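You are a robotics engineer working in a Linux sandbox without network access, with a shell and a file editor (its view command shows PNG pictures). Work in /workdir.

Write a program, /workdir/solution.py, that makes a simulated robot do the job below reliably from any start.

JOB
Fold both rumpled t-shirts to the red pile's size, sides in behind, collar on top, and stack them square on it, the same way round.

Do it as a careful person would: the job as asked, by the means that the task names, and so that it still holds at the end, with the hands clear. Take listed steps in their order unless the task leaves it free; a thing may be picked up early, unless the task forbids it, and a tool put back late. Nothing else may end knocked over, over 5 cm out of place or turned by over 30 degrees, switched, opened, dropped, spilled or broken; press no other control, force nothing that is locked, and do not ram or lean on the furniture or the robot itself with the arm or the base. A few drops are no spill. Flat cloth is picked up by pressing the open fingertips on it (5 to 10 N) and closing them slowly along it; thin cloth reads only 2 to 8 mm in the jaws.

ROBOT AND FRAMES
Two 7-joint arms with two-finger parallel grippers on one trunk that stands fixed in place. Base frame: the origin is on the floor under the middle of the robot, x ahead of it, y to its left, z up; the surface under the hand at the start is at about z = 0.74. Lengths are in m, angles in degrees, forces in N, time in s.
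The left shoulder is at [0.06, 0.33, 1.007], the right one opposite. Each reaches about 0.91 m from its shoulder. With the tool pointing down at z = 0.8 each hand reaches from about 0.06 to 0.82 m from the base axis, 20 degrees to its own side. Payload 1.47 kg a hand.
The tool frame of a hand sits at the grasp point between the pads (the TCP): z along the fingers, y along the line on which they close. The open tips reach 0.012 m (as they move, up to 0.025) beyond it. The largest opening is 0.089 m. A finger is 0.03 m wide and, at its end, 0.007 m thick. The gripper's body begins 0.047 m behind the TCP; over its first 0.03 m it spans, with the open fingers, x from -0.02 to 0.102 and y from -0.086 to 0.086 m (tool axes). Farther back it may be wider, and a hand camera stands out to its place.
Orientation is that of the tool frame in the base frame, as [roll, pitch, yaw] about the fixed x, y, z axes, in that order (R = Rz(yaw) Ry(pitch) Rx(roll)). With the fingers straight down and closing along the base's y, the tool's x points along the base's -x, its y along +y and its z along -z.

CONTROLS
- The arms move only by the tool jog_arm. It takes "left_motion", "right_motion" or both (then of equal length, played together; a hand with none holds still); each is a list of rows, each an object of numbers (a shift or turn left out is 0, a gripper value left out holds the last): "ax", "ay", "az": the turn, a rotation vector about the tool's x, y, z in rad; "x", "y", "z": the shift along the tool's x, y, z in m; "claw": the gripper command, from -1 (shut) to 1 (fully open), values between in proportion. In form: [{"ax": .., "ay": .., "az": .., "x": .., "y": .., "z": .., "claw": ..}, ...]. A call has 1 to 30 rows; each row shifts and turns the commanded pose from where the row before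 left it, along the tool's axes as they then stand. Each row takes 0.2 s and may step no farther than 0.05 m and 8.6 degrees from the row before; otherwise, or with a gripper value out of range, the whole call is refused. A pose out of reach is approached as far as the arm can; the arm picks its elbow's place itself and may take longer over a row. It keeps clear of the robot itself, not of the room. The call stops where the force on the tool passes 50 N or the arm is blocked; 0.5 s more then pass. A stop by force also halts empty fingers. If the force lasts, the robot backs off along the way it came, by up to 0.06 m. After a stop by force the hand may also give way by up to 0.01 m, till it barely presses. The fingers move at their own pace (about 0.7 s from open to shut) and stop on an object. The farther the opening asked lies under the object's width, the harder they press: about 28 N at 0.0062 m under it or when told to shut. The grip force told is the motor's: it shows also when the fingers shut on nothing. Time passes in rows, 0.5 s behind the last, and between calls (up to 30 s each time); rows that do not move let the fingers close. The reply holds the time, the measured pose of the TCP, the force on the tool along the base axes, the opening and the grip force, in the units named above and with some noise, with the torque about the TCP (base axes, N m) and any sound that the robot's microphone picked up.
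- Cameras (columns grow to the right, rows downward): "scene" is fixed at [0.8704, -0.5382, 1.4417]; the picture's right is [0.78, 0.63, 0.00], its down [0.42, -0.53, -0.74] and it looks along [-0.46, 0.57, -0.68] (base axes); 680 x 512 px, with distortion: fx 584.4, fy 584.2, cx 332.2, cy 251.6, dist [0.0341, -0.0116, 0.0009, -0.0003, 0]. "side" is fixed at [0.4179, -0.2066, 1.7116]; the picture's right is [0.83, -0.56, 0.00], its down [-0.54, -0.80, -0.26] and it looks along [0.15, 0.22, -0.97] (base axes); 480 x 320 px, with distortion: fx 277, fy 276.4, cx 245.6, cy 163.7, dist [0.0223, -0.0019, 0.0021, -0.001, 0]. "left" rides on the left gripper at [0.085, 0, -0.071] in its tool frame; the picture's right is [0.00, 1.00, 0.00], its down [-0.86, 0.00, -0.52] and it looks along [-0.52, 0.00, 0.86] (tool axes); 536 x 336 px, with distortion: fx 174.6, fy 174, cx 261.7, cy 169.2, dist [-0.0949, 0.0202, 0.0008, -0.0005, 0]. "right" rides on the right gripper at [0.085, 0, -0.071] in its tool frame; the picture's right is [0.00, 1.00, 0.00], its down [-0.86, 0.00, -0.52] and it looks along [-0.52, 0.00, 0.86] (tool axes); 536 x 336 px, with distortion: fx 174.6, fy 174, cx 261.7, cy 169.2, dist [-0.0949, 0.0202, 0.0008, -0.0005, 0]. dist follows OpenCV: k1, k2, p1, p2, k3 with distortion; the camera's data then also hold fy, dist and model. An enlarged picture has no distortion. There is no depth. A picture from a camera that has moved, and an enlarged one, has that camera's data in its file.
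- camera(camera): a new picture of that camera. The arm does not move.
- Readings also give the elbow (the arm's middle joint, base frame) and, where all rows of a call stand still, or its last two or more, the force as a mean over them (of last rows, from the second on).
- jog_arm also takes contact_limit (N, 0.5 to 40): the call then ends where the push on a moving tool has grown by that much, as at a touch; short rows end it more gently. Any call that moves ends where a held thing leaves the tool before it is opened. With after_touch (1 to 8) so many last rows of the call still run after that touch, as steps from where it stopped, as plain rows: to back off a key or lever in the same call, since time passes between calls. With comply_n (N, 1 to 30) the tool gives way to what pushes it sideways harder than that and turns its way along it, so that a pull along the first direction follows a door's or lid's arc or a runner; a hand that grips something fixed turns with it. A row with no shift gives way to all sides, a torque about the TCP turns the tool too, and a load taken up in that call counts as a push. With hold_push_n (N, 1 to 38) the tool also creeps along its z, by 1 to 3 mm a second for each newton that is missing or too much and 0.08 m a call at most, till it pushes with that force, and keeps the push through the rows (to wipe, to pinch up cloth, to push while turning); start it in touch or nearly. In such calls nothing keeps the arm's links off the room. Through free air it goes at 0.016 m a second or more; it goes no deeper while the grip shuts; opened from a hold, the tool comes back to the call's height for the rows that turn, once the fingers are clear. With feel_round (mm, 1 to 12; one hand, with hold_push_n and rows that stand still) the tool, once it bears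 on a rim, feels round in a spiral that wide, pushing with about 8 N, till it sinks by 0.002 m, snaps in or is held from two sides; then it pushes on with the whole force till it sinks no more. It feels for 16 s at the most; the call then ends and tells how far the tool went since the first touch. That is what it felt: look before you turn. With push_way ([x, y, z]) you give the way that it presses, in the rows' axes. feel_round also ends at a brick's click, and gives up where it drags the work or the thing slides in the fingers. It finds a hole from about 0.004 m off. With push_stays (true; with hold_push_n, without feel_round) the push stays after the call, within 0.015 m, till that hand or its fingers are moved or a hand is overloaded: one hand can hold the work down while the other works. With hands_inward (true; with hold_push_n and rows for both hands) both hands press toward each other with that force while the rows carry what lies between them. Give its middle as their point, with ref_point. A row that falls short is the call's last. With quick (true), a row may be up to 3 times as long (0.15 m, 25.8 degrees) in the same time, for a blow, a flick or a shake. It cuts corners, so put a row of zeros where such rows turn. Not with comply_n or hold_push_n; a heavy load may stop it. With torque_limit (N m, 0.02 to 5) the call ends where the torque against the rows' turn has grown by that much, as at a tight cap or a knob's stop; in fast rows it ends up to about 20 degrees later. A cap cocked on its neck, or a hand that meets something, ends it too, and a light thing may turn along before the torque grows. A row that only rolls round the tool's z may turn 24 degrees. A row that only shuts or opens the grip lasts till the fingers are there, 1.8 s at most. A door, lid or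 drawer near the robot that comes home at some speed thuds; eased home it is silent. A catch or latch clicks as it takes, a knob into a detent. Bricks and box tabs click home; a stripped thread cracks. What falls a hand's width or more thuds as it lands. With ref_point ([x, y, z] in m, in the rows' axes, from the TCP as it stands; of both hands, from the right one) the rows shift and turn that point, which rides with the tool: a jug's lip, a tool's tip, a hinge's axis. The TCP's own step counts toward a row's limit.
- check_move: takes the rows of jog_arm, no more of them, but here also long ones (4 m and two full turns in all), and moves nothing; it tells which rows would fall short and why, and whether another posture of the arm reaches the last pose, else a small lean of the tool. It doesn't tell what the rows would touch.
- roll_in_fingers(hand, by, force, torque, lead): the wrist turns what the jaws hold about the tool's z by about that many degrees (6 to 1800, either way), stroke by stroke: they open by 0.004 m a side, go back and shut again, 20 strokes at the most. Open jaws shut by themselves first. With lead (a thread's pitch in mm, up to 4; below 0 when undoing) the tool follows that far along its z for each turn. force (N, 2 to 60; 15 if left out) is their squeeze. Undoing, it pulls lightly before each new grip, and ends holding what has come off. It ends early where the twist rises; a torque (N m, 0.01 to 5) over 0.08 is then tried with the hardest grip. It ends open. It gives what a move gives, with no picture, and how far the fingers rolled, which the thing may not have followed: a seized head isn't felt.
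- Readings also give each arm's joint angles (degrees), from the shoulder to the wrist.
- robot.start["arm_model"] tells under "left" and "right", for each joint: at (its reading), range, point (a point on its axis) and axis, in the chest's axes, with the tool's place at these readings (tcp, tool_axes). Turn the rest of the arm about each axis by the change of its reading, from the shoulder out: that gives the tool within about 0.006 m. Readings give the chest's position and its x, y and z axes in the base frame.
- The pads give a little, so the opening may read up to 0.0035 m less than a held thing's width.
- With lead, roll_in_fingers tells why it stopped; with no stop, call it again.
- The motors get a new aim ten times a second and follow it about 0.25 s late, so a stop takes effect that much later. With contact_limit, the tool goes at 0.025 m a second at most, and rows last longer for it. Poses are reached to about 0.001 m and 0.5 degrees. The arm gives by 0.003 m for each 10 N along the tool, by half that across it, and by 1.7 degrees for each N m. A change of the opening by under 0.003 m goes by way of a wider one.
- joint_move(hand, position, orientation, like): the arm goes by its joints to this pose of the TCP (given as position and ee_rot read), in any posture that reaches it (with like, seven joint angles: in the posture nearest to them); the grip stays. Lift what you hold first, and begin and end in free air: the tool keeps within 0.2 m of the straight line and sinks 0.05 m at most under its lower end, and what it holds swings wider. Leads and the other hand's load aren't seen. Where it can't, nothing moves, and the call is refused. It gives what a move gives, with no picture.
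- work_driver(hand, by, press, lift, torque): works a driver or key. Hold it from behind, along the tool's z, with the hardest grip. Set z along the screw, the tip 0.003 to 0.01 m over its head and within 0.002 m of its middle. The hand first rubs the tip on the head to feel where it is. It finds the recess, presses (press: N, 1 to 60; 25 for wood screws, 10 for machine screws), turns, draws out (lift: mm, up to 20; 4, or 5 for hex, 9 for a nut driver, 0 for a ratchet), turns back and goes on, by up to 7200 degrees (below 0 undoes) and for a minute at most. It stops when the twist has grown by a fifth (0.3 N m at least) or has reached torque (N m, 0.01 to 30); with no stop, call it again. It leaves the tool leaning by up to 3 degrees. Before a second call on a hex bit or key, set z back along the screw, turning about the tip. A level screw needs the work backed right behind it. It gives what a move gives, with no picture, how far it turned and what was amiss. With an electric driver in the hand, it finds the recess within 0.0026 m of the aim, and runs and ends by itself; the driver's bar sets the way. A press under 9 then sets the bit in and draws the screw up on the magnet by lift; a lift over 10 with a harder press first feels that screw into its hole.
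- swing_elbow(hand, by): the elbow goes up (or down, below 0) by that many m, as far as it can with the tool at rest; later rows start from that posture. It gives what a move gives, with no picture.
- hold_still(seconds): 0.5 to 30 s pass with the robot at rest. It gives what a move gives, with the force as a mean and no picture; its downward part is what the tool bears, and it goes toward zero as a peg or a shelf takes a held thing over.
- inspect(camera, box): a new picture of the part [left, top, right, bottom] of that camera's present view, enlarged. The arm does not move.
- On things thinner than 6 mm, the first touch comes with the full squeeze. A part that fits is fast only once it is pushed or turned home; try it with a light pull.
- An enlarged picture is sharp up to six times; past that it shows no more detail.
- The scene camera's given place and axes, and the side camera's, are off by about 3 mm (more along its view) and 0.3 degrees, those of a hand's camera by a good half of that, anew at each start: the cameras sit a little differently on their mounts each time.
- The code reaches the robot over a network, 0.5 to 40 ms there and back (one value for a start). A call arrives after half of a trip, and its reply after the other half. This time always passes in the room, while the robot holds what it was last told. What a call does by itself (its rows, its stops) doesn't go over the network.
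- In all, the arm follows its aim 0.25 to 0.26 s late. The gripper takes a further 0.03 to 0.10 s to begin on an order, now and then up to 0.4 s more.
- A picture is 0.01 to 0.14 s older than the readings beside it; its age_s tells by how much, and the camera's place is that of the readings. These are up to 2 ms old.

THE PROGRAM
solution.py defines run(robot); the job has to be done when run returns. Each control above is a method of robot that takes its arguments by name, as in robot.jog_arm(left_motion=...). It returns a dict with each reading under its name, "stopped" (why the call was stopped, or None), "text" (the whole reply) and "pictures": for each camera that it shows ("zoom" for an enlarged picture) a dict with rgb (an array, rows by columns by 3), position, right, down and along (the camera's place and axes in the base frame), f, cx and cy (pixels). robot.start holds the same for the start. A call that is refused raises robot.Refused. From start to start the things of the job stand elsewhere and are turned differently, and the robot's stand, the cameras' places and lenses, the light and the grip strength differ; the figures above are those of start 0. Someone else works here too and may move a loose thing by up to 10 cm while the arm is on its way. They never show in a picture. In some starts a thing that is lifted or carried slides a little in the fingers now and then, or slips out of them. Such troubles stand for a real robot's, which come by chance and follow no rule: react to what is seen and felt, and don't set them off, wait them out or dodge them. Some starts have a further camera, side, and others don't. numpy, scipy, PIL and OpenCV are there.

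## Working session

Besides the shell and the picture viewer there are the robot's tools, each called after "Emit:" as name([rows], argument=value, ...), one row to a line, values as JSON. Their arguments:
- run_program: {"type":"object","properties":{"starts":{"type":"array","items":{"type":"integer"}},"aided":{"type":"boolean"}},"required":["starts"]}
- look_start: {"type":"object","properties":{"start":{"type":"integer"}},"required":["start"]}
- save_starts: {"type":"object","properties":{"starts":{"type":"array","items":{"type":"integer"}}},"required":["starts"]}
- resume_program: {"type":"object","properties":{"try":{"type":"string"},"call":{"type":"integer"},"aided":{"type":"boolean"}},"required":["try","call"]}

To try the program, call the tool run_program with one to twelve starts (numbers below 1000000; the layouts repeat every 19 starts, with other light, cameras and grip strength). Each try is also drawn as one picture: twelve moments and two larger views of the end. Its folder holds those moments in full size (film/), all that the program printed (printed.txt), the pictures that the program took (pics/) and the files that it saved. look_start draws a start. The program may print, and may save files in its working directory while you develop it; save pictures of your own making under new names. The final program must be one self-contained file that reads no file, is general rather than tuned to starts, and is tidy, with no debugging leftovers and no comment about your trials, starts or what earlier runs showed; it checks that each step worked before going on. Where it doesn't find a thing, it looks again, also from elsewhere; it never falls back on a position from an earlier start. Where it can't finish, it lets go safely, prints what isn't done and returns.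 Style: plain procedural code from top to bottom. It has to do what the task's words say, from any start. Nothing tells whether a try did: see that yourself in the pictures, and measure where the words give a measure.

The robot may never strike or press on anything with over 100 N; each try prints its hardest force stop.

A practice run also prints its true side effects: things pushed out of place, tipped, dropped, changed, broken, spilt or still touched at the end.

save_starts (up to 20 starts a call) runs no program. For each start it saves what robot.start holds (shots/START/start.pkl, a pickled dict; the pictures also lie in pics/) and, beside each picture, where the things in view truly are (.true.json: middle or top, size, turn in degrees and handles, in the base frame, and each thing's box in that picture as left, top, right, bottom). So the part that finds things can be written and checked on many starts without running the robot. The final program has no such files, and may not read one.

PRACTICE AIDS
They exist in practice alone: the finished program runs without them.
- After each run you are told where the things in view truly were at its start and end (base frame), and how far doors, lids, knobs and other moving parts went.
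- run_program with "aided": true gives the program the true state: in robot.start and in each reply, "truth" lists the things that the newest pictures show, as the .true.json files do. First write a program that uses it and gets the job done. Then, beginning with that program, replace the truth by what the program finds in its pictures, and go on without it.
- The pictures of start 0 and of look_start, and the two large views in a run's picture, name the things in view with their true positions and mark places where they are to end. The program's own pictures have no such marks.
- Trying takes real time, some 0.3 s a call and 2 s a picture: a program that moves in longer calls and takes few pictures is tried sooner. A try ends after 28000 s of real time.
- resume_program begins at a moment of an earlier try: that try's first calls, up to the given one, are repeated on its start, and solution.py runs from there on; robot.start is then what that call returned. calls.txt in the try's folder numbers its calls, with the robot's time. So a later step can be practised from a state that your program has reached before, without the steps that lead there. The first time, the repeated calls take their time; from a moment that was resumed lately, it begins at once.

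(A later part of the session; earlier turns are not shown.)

View /workdir/tmp/a.png

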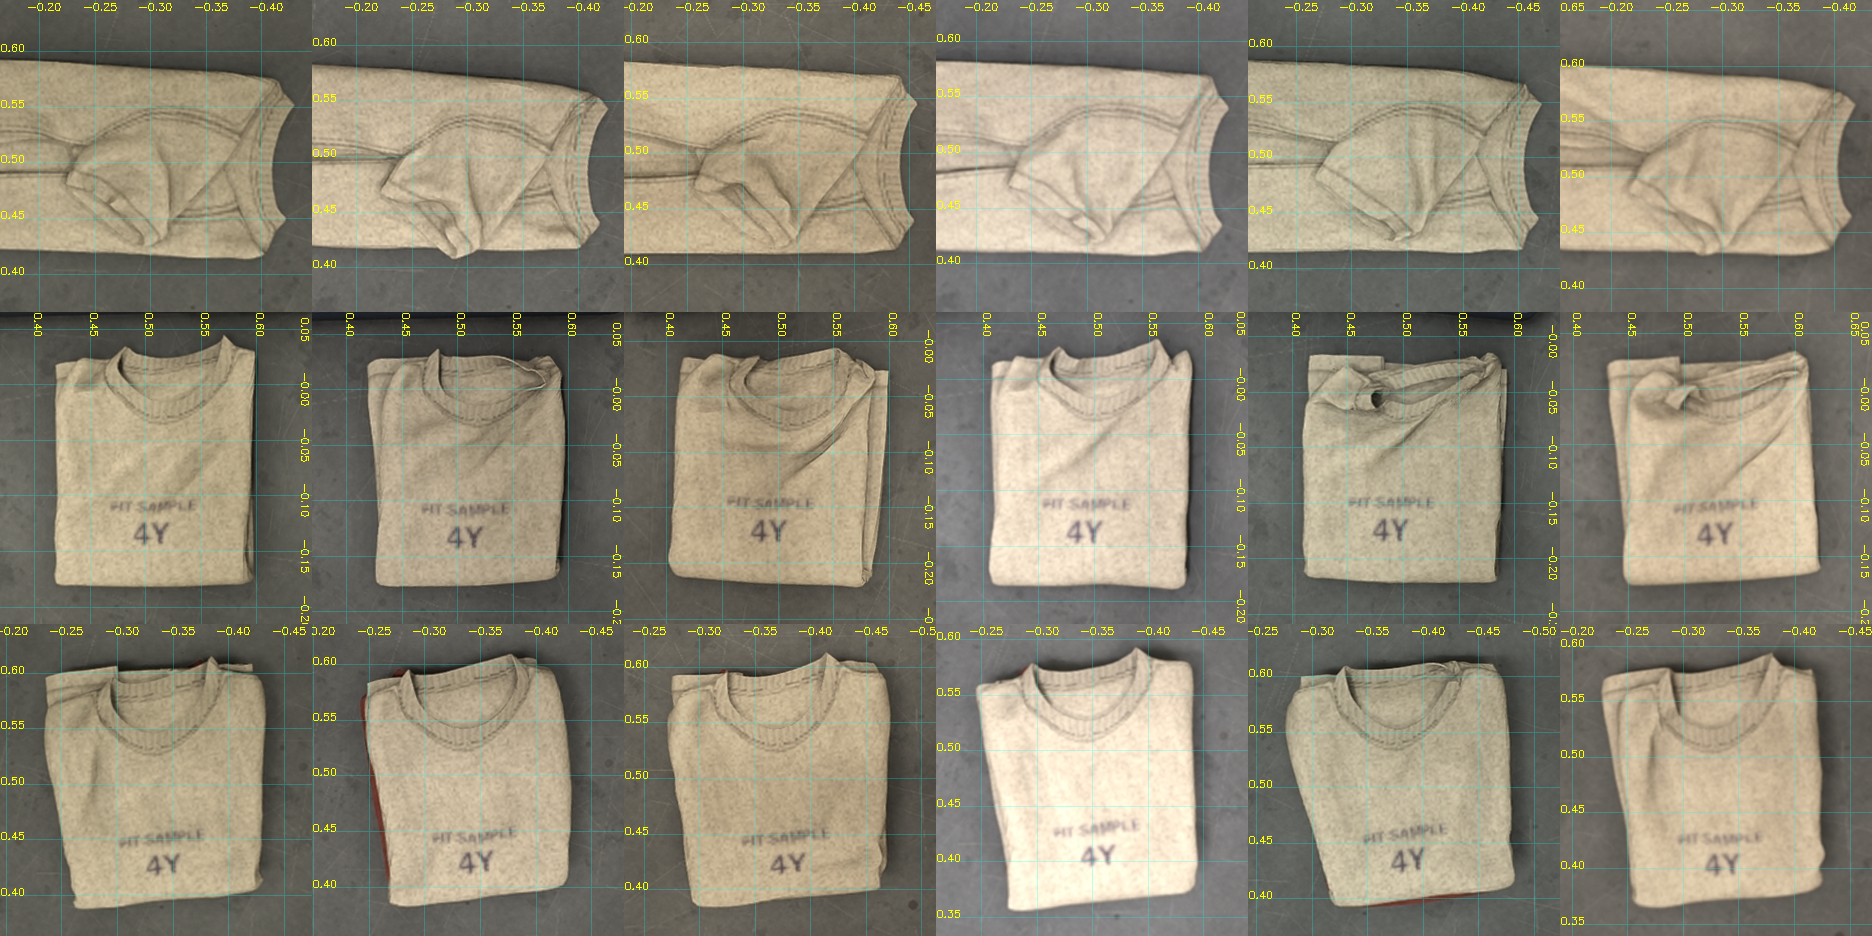

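```bash
cd /workdir; cat -n src/main.py | sed -n 1,430p
```

```text
     1	"""Folds the cream and the yellow t-shirt and stacks them on the red pile.
     2	
     3	Each shirt is hung up by the line on which one side is to be folded and laid face down, which
     4	flattens it and folds that side behind. The other side is folded in on the table and the collar end
     5	is folded over onto the hem. The pile is slid to where both hands reach, the folded shirt is laid on
     6	it, and the pile is slid back.
     7	
     8	A hand's "spot" is [x, y, height of the fingertips over the table, yaw, lean toward x, lean toward y].
     9	At yaw 0 the fingers close along the base's y and the hand's camera is on the far side.
    10	"""
    11	import cv2
    12	import numpy as np
    13	from scipy.spatial.transform import Rotation
    14	from scipy.stats import theilslopes
    15	
    16	TABLE = 0.74
    17	BASKET_FLOOR = 0.005
    18	BASKET_RIM = 0.05
    19	PILE_HEIGHT = 0.042
    20	LAYER = 0.018               # what a folded shirt adds to the pile
    21	SHIRT_LENGTH = 0.455
    22	HELD_LENGTH = 0.398         # between the hands, when they hold a shirt taut by hem and shoulder
    23	HEM_FLAP = 0.057            # how much of the hem is folded in on each side
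    24	SHOULDER_MARGIN = 0.031     # from the collar to a hand that holds the shoulder
    25	PUSH_HEIGHT = -0.0095       # fully open fingers are shorter, so their tips then just clear the table
    26	SHIRTS = {'cream': (0.55, -0.2), 'yellow': (0.55, 0.25)}    # where to look first
    27	
    28	HANDS = ('left', 'right')
    29	OTHER = {'left': 'right', 'right': 'left'}
    30	SHOULDER = {'left': np.array([0.06, 0.33, 1.007]), 'right': np.array([0.06, -0.33, 1.007])}
    31	PARKED = {'left': [0.5, 0.28, 0.29, -45, 0, 0], 'right': [0.5, -0.42, 0.29, 0, 0, 0]}
    32	OPEN = 0.089
    33	
    34	RES = 0.0015                # cell size of the top views
    35	GX, GY = np.meshgrid(np.arange(0.1, 1.0, RES), np.arange(-0.9, 0.7, RES), indexing='ij')
    36	
    37	readings = {}
    38	table = {'edge': 0.4}       # the x from which on there is table; measured at the beginning
    39	
    40	
    41	class Setback(Exception):
    42	    """A step did not go as planned."""
    43	
    44	
    45	# ---------------------------------------------------------------- plane geometry
    46	
    47	def unit(degrees):
    48	    return np.array([np.cos(np.radians(degrees)), np.sin(np.radians(degrees))])
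    49	
    50	
    51	def heading(vector):
    52	    return np.degrees(np.arctan2(vector[1], vector[0]))
    53	
    54	
    55	def wrap(degrees):
    56	    return (degrees + 180) % 360 - 180
    57	
    58	
    59	def turned(points, degrees):
    60	    return np.asarray(points) @ np.array([unit(degrees), unit(degrees + 90)])
    61	
    62	
    63	def middle(ring):
    64	    moments = cv2.moments(ring.astype('f4'))
    65	    return np.array([moments['m10'], moments['m01']]) / moments['m00']
    66	
    67	
    68	def farthest(points, degrees):
    69	    if len(points) == 0:
    70	        raise Setback('the outline is not that of a shirt')
    71	    return points[np.argmax(points @ unit(degrees))]
    72	
    73	
    74	def x_range(ring, y):
    75	    cut = ring[abs(ring[:, 1] - y) < 0.005]
    76	    return farthest(cut, 180)[0], farthest(cut, 0)[0]
    77	
    78	
    79	def y_range(ring, x):
    80	    cut = ring[abs(ring[:, 0] - x) < 0.005]
    81	    return farthest(cut, -90)[1], farthest(cut, 90)[1]
    82	
    83	
    84	# ---------------------------------------------------------------- reading pictures
    85	
    86	def project(picture, points):
    87	    """Column and row of base-frame points, and whether they show clear of the hand's own fingers."""
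    88	    offset = points - picture['position']
    89	    depth = np.maximum(offset @ picture['along'], 1e-3)
    90	    x, y = offset @ picture['right'] / depth, offset @ picture['down'] / depth
    91	    r2 = np.minimum(x * x + y * y, 4)
    92	    seen = (r2 < 4) & ((y < 0.15) | ((abs(x) < 0.32) & (y < 0.55)))
    93	    if 'dist' in picture:
    94	        k1, k2, p1, p2, k3 = picture['dist']
    95	        gain = 1 + k1 * r2 + k2 * r2 ** 2 + k3 * r2 ** 3
    96	        x, y = (x * gain + 2 * p1 * x * y + p2 * (r2 + 2 * x * x),
    97	                y * gain + p1 * (r2 + 2 * y * y) + 2 * p2 * x * y)
    98	    u, v = picture['f'] * x + picture['cx'], picture.get('fy', picture['f']) * y + picture['cy']
    99	    rows, columns = picture['rgb'].shape[:2]
   100	    return u, v, seen & (u >= 0) & (u <= columns - 1) & (v >= 0) & (v <= rows - 1)
   101	
   102	
   103	def top_view(picture, height):
   104	    """The picture laid onto the level plane at that height, with a mask for each kind of thing."""
   105	    u, v, seen = project(picture, np.stack([GX, GY, np.full_like(GX, TABLE + height)], -1))
   106	    rgb = cv2.remap(picture['rgb'].astype('f4'), u.astype('f4'), v.astype('f4'), cv2.INTER_LINEAR,
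   107	                    borderMode=cv2.BORDER_REPLICATE)
   108	    r, g, b = cv2.split(cv2.GaussianBlur(rgb, (0, 0), 0.8) + 4)
   109	    view = {'height': height, 'seen': seen, 'light': np.log(r), 'warmth': np.log(r) + 2.5 * np.log(r / b)}
   110	    view['rgb'] = rgb  #D
   111	    view['red'] = seen & (r > 1.65 * g) & (r > 35)
   112	    view['blue'] = seen & (b > 1.2 * r) & (b > 16)
   113	    view['yellow'] = seen & (b < 0.62 * g) & (r > 55) & ~view['red']
   114	    view['basket'] = mask_of(view, ('blue', 'yellow'), 21)
   115	    plain = seen & ~(view['red'] | view['blue'] | view['yellow'])
   116	    around = plain & (GX > table['edge'] + 0.01) & (GY < 0.4)
   117	    grey = np.percentile(view['warmth'][around], 20) if around.any() else np.inf
   118	    view['cream'] = plain & (((view['warmth'] > grey + 0.68) & (r > 60)) | (g > 240))
   119	    return view
   120	
   121	
   122	def mask_of(view, kinds, gap):
   123	    """Where things of these kinds show, with gaps of up to so many cells closed."""
   124	    return cv2.morphologyEx(np.any([view[kind] for kind in kinds], 0).astype('u1'), cv2.MORPH_CLOSE, np.ones((gap, gap)))
   125	
   126	
   127	def outline(view, kinds, near):
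   128	    """The outline of the patch of these kinds nearest to a place, anticlockwise and evenly spaced, or None."""
   129	    mask = cv2.morphologyEx(mask_of(view, kinds, 3), cv2.MORPH_OPEN, np.ones((4, 4)))
   130	    rings = []
   131	    for contour in cv2.findContours(mask, cv2.RETR_EXTERNAL, cv2.CHAIN_APPROX_NONE)[0]:
   132	        if 0.015 < cv2.contourArea(contour) * RES ** 2 < 0.2:
   133	            columns, rows = contour[:, 0].T
   134	            rings.append(np.c_[GX[rows, columns], GY[rows, columns]])
   135	    if not rings:
   136	        return None
   137	    ring = min(rings, key=lambda r: np.linalg.norm(middle(r) - near))
   138	    ring = (np.roll(ring, 1, 0) + ring + np.roll(ring, -1, 0)) / 3
   139	    if cv2.contourArea(ring.astype('f4'), True) < 0:
   140	        ring = ring[::-1]
   141	    ring = np.vstack([ring, ring[:1]])
   142	    run_length = np.r_[0, np.cumsum(np.linalg.norm(np.diff(ring, axis=0), axis=1))]
   143	    at = np.arange(0, run_length[-1], RES)
   144	    return np.c_[np.interp(at, run_length, ring[:, 0]), np.interp(at, run_length, ring[:, 1])]
   145	
   146	
   147	def sample(image, corner, along, across, first, second):
   148	    """The part of a top view that lies these two ranges of distance along and across from a corner."""
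   149	    s, t = np.meshgrid(np.arange(*first, RES), np.arange(*second, RES), indexing='ij')
   150	    cells = ((corner + s[..., None] * along + t[..., None] * across - [GX[0, 0], GY[0, 0]]) / RES).astype('f4')
   151	    return cv2.remap(image.astype('f4'), cells[..., 1], cells[..., 0], cv2.INTER_LINEAR)
   152	
   153	
   154	def bends(ring, arm):
   155	    """How sharply the outline turns at each point, in degrees; outward corners are positive."""
   156	    n = round(arm / RES)
   157	    return wrap(heading((np.roll(ring, -n, 0) - ring).T) - heading((ring - np.roll(ring, n, 0)).T))
   158	
   159	
   160	def straight_run(ring, start, way):
   161	    """Direction and length of the straight piece of outline that begins at that index."""
   162	    edge = ring[(start + way * np.arange(4, 170)) % len(ring)]
   163	    n = 12
   164	    while n < len(edge) and abs((edge[:n] - edge[0]) @ unit(heading(edge[n] - edge[0]) + 90)).max() < 0.004:
   165	        n += 2
   166	    return unit(heading(edge[max(n - 8, 10)] - edge[0])), (n + 2) * RES
   167	
   168	
   169	def stitch_depth(view, corner, along, inward):
   170	    """How much darker than its surroundings the darkest line is that runs just inside an edge."""
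   171	    profile = sample(view['light'], corner, along, inward, (0.025, 0.085), (0.004, 0.034)).mean(0)
   172	    return (np.minimum(profile[:-6], profile[6:]) - profile[3:-3]).max()
   173	
   174	
   175	def hem_corners(view, ring):
   176	    """Square corners where a stitched edge meets a plain one, as (place, way of the hem, way of the side), best first."""
   177	    bend = bends(ring, 0.024)
   178	    found = []
   179	    for i in np.flatnonzero((bend > 60) & (bend >= np.max([np.roll(bend, k) for k in range(-12, 13)], 0))):
   180	        ways, lengths = zip(straight_run(ring, i, 1), straight_run(ring, i, -1))
   181	        if abs(ways[0] @ ways[1]) < 0.4:
   182	            stitch = [stitch_depth(view, ring[i], ways[k], ways[1 - k]) for k in (0, 1)]
   183	            k = int(np.argmax(stitch))
   184	            score = 2 * min(lengths[k], 0.14) + min(lengths[1 - k], 0.14) + 2 * min(stitch[k] - stitch[1 - k], 0.04)
   185	            found.append((score, ring[i], ways[k], ways[1 - k]))
   186	    return [corner[1:] for corner in sorted(found, key=lambda corner: -corner[0])]
   187	
   188	
   189	def rumpled_holds(view, ring):
   190	    """The places on hem and shoulder by which to hang up a rumpled shirt: the fold line of its flattest side.
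   191	
   192	    A shirt that will not turn over is only flattened. Its hem is held as near to the corner as the arm
   193	    reaches, so that it does not twist if the fingers get only its upper layer.
   194	    """
   195	    for corner, hem, side in hem_corners(view, ring):
   196	        sense = np.sign(wrap(heading(hem) - heading(side)))
   197	        up = unit(heading(side + turned(hem, -90 * sense)))
   198	        inward = turned(up, 90 * sense)
   199	        rise, depth = (ring - corner) @ up, (ring - corner) @ inward
   200	        top = (depth > 0) & (depth < 0.16) & (rise > 0.28)
   201	        if not top.any():
   202	            continue
   203	        collar_tip = np.argmax(np.where(top, ring @ turned(up, -10 * sense), -np.inf))
   204	        line = depth[collar_tip] - SHOULDER_MARGIN - 0.006 if depth[collar_tip] > 0.085 else 0.068
   205	        shoulder = top & (abs(depth - line) < 0.005)
   206	        if shoulder.any():
   207	            flap = HEM_FLAP if sense < 0 else np.clip(np.linalg.norm(corner - SHOULDER['left'][:2]) - 0.81, 0.02, 0.08)
   208	            return corner + flap * hem + 0.014 * up, corner + line * inward + (rise[shoulder].max() - 0.02) * up
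   209	    raise Setback('no hem corner shows')
   210	
   211	
   212	def squared(ring):
   213	    """The turn of a laid-out shirt's near edge, and its outline turned so that this edge runs along y."""
   214	    low, high = ring[:, 1].min(), ring[:, 1].max()
   215	    ys = low + (high - low) * np.linspace(0.18, 0.9, 12)
   216	    turn = -np.degrees(np.arctan(theilslopes([x_range(ring, y)[0] for y in ys], ys)[0]))
   217	    return turn, turned(ring, -turn)
   218	
   219	
   220	def shows_front(view, far_tip, turn):
   221	    """Whether seams show where the deep front neckline would run, as plainly as they do on the back of the collar."""
   222	    seams = cv2.morphologyEx(cv2.GaussianBlur(view['light'], (0, 0), 0.8), cv2.MORPH_BLACKHAT, np.ones((5, 5)))
   223	    front, back = (np.percentile(sample(seams, turned(far_tip, turn), unit(turn), unit(turn + 90), across, down), 92)
   224	                   for across, down in (((-0.04, -0.005), (0.04, 0.055)), ((-0.06, -0.03), (0.018, 0.036))))
   225	    print('   neckline %.2f' % (front / back))  #D
   226	    return front > back
   227	
   228	
   229	def laid_parts(view, ring):
   230	    """The landmarks of a shirt laid out with its collar to the right and its folded side near, in its squared frame."""
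   231	    turn, flat = squared(ring)
   232	    top, bottom = flat[:, 1].min(), flat[:, 1].max()
   233	    near, far = np.median([x_range(flat, bottom - back) for back in np.linspace(0.05, 0.18, 6)], 0)
   234	    far_tip = farthest(flat, -74)
   235	    near_tip = farthest(flat[abs(flat[:, 0] - far_tip[0] + 0.107) < 0.025], -95)
   236	    parts = {'turn': turn, 'flat': flat, 'near': near, 'far_tip': far_tip, 'hem_corner': farthest(flat, 55),
   237	             'cuff': farthest(flat[flat[:, 1] < top + 0.25], -15), 'face_up': shows_front(view, far_tip, turn)}
   238	    corner = parts['hem_corner']
   239	    hem_slant, side_slant = y_range(flat, corner[0] - 0.06)[1] - corner[1], x_range(flat, corner[1] - 0.06)[1] - corner[0]
   240	    parts['far_side_flat'] = abs(hem_slant) < 0.015 and abs(side_slant) < 0.018 and parts['cuff'][0] - far > 0.056
   241	    parts['neat'] = (parts['far_side_flat'] and bottom - top > 0.42 and 0.225 < far - near < 0.28
   242	                     and 0.06 < (near_tip[0] + far_tip[0]) / 2 - near < 0.11 and far_tip[0] - near_tip[0] > 0.08
   243	                     and abs(far_tip[1] - near_tip[1]) < 0.03)
   244	    print('   far side: slants %.3f %.3f cuff %.3f' % (hem_slant, side_slant, parts['cuff'][0] - far), parts['far_side_flat'])  #D
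   245	    print('   laid: turn %.1f length %.3f width %.3f near %.3f hem %.3f tips' % (turn, bottom - top, far - near, near, bottom), np.round([near_tip - [near, top], far_tip - [near, top]], 3).tolist(), 'cuff', np.round(parts['cuff'] - [near, top], 3), 'up', parts['face_up'], 'neat', parts['neat'])  #D
   246	    return parts
   247	
   248	
   249	def laid_holds(parts, far_side):
   250	    """The two ends, on hem and shoulder, of the fold line on the far or the near side of a laid-out shirt."""
   251	    hem_x = parts['hem_corner'][0] - HEM_FLAP if far_side else parts['near'] + 0.012
   252	    shoulder_x = parts['far_tip'][0] + SHOULDER_MARGIN if far_side else hem_x
   253	    return turned([[hem_x, y_range(parts['flat'], hem_x)[1] - 0.014],
   254	                   [shoulder_x, y_range(parts['flat'], shoulder_x)[0] + 0.02]], parts['turn'])
   255	
   256	
   257	def table_edge(picture):
   258	    view = top_view(picture, 0)
   259	    below = abs(GY[0] - picture['position'][1]) < 0.12
   260	    light = np.median(view['light'][view['seen'] & (GX > 0.5) & (abs(GY - picture['position'][1]) < 0.3)])
   261	    dark = (np.percentile(view['light'][:, below], 30, axis=1) < light - 0.6) & (GX[:, 0] < 0.5)
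   262	    return GX[dark, 0].max(initial=GX[0, 0])
   263	
   264	
   265	def turn_between(earlier, later):
   266	    """By how many degrees an outline has turned."""
   267	    profiles = []
   268	    for ring in (earlier, later):
   269	        spokes = ring - middle(ring)
   270	        profiles.append(np.interp(np.arange(360), heading(spokes.T), np.linalg.norm(spokes, axis=1), period=360))
   271	    return min(range(-40, 41), key=lambda turn: abs(np.roll(profiles[0], turn) - profiles[1]).mean())
   272	
   273	
   274	# ---------------------------------------------------------------- moving the arms
   275	
   276	def command(robot, name, **arguments):
   277	    reply = getattr(robot, name)(**arguments)
   278	    readings.update(reply)
   279	    dev_log(name, arguments, reply)  #D
   280	    return reply
   281	
   282	
   283	def tool_pose(spot):
   284	    x, y, height, yaw, lean_x, lean_y = spot
   285	    upright = Rotation.from_euler('yz', [180, yaw - 180], degrees=True)
   286	    axes = (Rotation.from_rotvec(np.radians([lean_y, -lean_x, 0])) * upright).as_matrix()
   287	    return np.array([x, y, TABLE + height + 0.01 * abs(axes[2, 0])]) - 0.025 * axes[:, 2], axes
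   288	
   289	
   290	def spot_of(hand):
   291	    axes = Rotation.from_euler('xyz', readings[hand + '_ee_rot'], degrees=True).as_matrix()
   292	    lean = unit(heading(axes[:, 2])) * np.degrees(np.arccos(min(-axes[2, 2], 1)))
   293	    yaw = heading(Rotation.from_rotvec(np.radians([-lean[1], lean[0], 0])).apply(axes[:, 0]))
   294	    x, y, z = readings[hand + '_position'] + 0.025 * axes[:, 2]
   295	    return np.array([x, y, z - TABLE - 0.01 * abs(axes[2, 0]), yaw, *lean])
   296	
   297	
   298	def shifted(spot, x=0.0, y=0.0, height=0.0):
   299	    return np.add(spot, [x, y, height, 0, 0, 0])
   300	
   301	
   302	def wrist_at(spot):
   303	    """Where the wrist is when the hand is at that spot, and the way in which the fingers point."""
   304	    lean = np.radians(np.hypot(spot[4], spot[5]))
   305	    fingers = np.array([*unit(heading(spot[4:])) * np.sin(lean), -np.cos(lean)])
   306	    return np.array([spot[0], spot[1], TABLE + spot[2]]) - 0.272 * fingers, fingers
   307	
   308	
   309	def reaches(hand, spot):
   310	    """Whether the arm's wrist can be where this spot needs it, with a little to spare."""
   311	    wrist, fingers = wrist_at(spot)
   312	    along = (wrist - SHOULDER[hand]) @ fingers
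   313	    return np.hypot(along, np.linalg.norm(wrist - SHOULDER[hand] - along * fingers) - 0.075) < 0.638
   314	
   315	
   316	def within_reach(hand, spot):
   317	    """The spot, with the fingers leaning outward as far as the arm needs."""
   318	    outward = unit(heading(spot[:2] - SHOULDER[hand][:2]))
   319	    for extra in range(56):
   320	        leaning = np.add(spot, [0, 0, 0, 0, *extra * outward])
   321	        if reaches(hand, leaning):
   322	            return leaning
   323	    raise Setback('the %s hand does not reach to %s' % (hand, np.round(spot[:2], 2)))
   324	
   325	
   326	def pinch_spot(hand, point, floor, yaw, least_lean=0, inward=np.zeros(2)):
   327	    """The spot nearest to that yaw and to upright at which both fingertips touch the floor, clear of the other shoulder.
   328	
   329	    At an edge of the cloth it lies as much farther inward as turn and lean put a fingertip farther out.
   330	    """
   331	    choices = [(lean + 0.3 * abs(turn), turn, lean) for turn in range(-110, 111, 5) for lean in range(least_lean, 54, 2)]
   332	    for _, turn, lean in sorted(choices):
   333	        leaning, closing = lean * unit(yaw + turn), unit(yaw + turn + 90)
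   334	        deeper = 0.022 * abs(inward @ closing) + np.clip(inward @ leaning / 1000, 0, 0.008)
   335	        spot = np.array([*point + deeper * inward, floor, yaw + turn, *leaning])
   336	        room = np.linalg.norm((wrist_at(spot)[0] - SHOULDER[OTHER[hand]])[:2])
   337	        if reaches(hand, spot) and room > 0.18 + 0.025 * abs(closing[0]):
   338	            if inward.any(): print('   deeper', hand, '%.3f room %.3f' % (deeper, room), turn, lean)  #D
   339	            return spot
   340	    raise Setback('the %s hand does not reach to %s' % (hand, np.round(point, 2)))
   341	
   342	
   343	def jog_rows(start, goal, count):
   344	    poses = [tool_pose(spot) for spot in np.linspace(start, goal, count + 1)]
   345	    return np.array([[*axes.T @ (after - before), *Rotation.from_matrix(axes.T @ next_axes).as_rotvec()]
   346	                     for (before, axes), (after, next_axes) in zip(poses, poses[1:])])
   347	
   348	
   349	def move(robot, *legs, step=0.04, **options):
   350	    """Goes through the legs, each a spot for one or both hands and perhaps an opening and a least number of rows.
   351	
   352	    Tells whether a contact limit ended the move.
   353	    """
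   354	    at = {hand: spot_of(hand) for hand in HANDS if any(hand in leg for leg in legs)}
   355	    motion = {hand: [] for hand in at}
   356	    for leg in legs:
   357	        goal = {hand: within_reach(hand, np.array(leg[hand], float)) if hand in leg else at[hand] for hand in at}
   358	        count = max(leg.get('rows', 1), *(int(np.linalg.norm((goal[hand] - at[hand])[:3]) / step) for hand in at))
   359	        while True:
   360	            rows = {hand: jog_rows(at[hand], goal[hand], count) for hand in at}
   361	            shift, turn = np.linalg.norm(np.vstack(list(rows.values())).reshape(-1, 2, 3), axis=2).max(0)
   362	            if shift <= step and turn <= 0.145:
   363	                break
   364	            count += 1
   365	        claw = {'claw': 2 * leg['opening'] / OPEN - 1} if 'opening' in leg else {}
   366	        for hand in at:
   367	            motion[hand] += [dict(zip(('x', 'y', 'z', 'ax', 'ay', 'az'), row), **claw) for row in rows[hand].tolist()]
   368	        at = goal
   369	    for first in range(0, max(map(len, motion.values())), 30):
   370	        reply = command(robot, 'jog_arm', **{hand + '_motion': motion[hand][first:first + 30] for hand in at}, **options)
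   371	        if reply['stopped'] and 'contact_limit' in options:
   372	            return True
   373	        if reply['stopped']:
   374	            raise Setback(reply['stopped'])
   375	    for hand in at:
   376	        if np.linalg.norm((spot_of(hand) - at[hand])[:3]) > 0.02:
   377	            raise Setback('the %s hand fell short' % hand)
   378	    return False
   379	
   380	
   381	def fly(robot, hand, spot):
   382	    """Takes an empty hand through free air to a spot; with the elbow up, if there is a way to that posture."""
   383	    if np.allclose(spot_of(hand), spot, atol=[0.004] * 3 + [2] * 3):
   384	        return
   385	    position, axes = tool_pose(within_reach(hand, np.array(spot, float)))
   386	    side = 1 if hand == 'left' else -1
   387	    bearing = heading(position - SHOULDER[hand])
   388	    elbow_up = np.array([-side * bearing, 10, 0, 90, 0, 80, wrap(side * (spot[3] - bearing))])
   389	    for posture in np.linspace(elbow_up, readings[hand + '_joint angles'], 5):
   390	        try:
   391	            reply = command(robot, 'joint_move', hand=hand, position=position.tolist(), like=posture.tolist(),
   392	                            orientation=Rotation.from_matrix(axes).as_euler('xyz', degrees=True).tolist())
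   393	        except robot.Refused:
   394	            print('   ! refused', hand, np.round(spot, 2), np.round(posture))  #D
   395	            continue
   396	        if reply['stopped']:
   397	            raise Setback(reply['stopped'])
   398	        return
   399	    raise Setback('the %s hand has no way to %s' % (hand, np.round(spot[:2], 2)))
   400	
   401	
   402	def holding(hand):
   403	    return 0.0008 < readings[hand + '_width'] < 0.02
   404	
   405	
   406	def pinch(robot, spots, opening):
   407	    """Presses the open fingertips on the cloth, closes them along it and lifts it a little."""
   408	    def raised(places, height, **more):
   409	        return dict({hand: shifted(spot, height=height) for hand, spot in places.items()}, **more)
   410	    move(robot, raised(spots, 0.06, opening=opening))
   411	    if move(robot, raised(spots, 0.012), contact_limit=8):
   412	        raise Setback('something hard lies under the fingers')
   413	    move(robot, raised(spots, 0.006), raised(spots, 0.001, rows=2))
   414	    for _ in range(4):
   415	        light = {hand: spot_of(hand) for hand in spots if readings[hand + '_contact_force'][2] < 4}
   416	        if not light:
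   417	            break
   418	        move(robot, raised(light, -0.0015))
   419	    pressed = {hand: spot_of(hand) for hand in spots}
   420	    print('   pressed', [(round(float(pressed[hand][2]), 4), readings[hand + '_contact_force'][2]) for hand in spots])  #D
   421	    move(robot, raised(pressed, 0.002, opening=0))
   422	    for _ in range(3):
   423	        if all(readings[hand + '_width'] < 0.007 for hand in spots):
   424	            break
   425	        command(robot, 'hold_still', seconds=0.5)
   426	    move(robot, raised(pressed, 0.012))
   427	    print('   widths', [readings[hand + '_width'] for hand in spots])  #D
   428	    for hand in spots:
   429	        if not holding(hand):
   430	            raise Setback('the %s hand missed the cloth' % hand)
```

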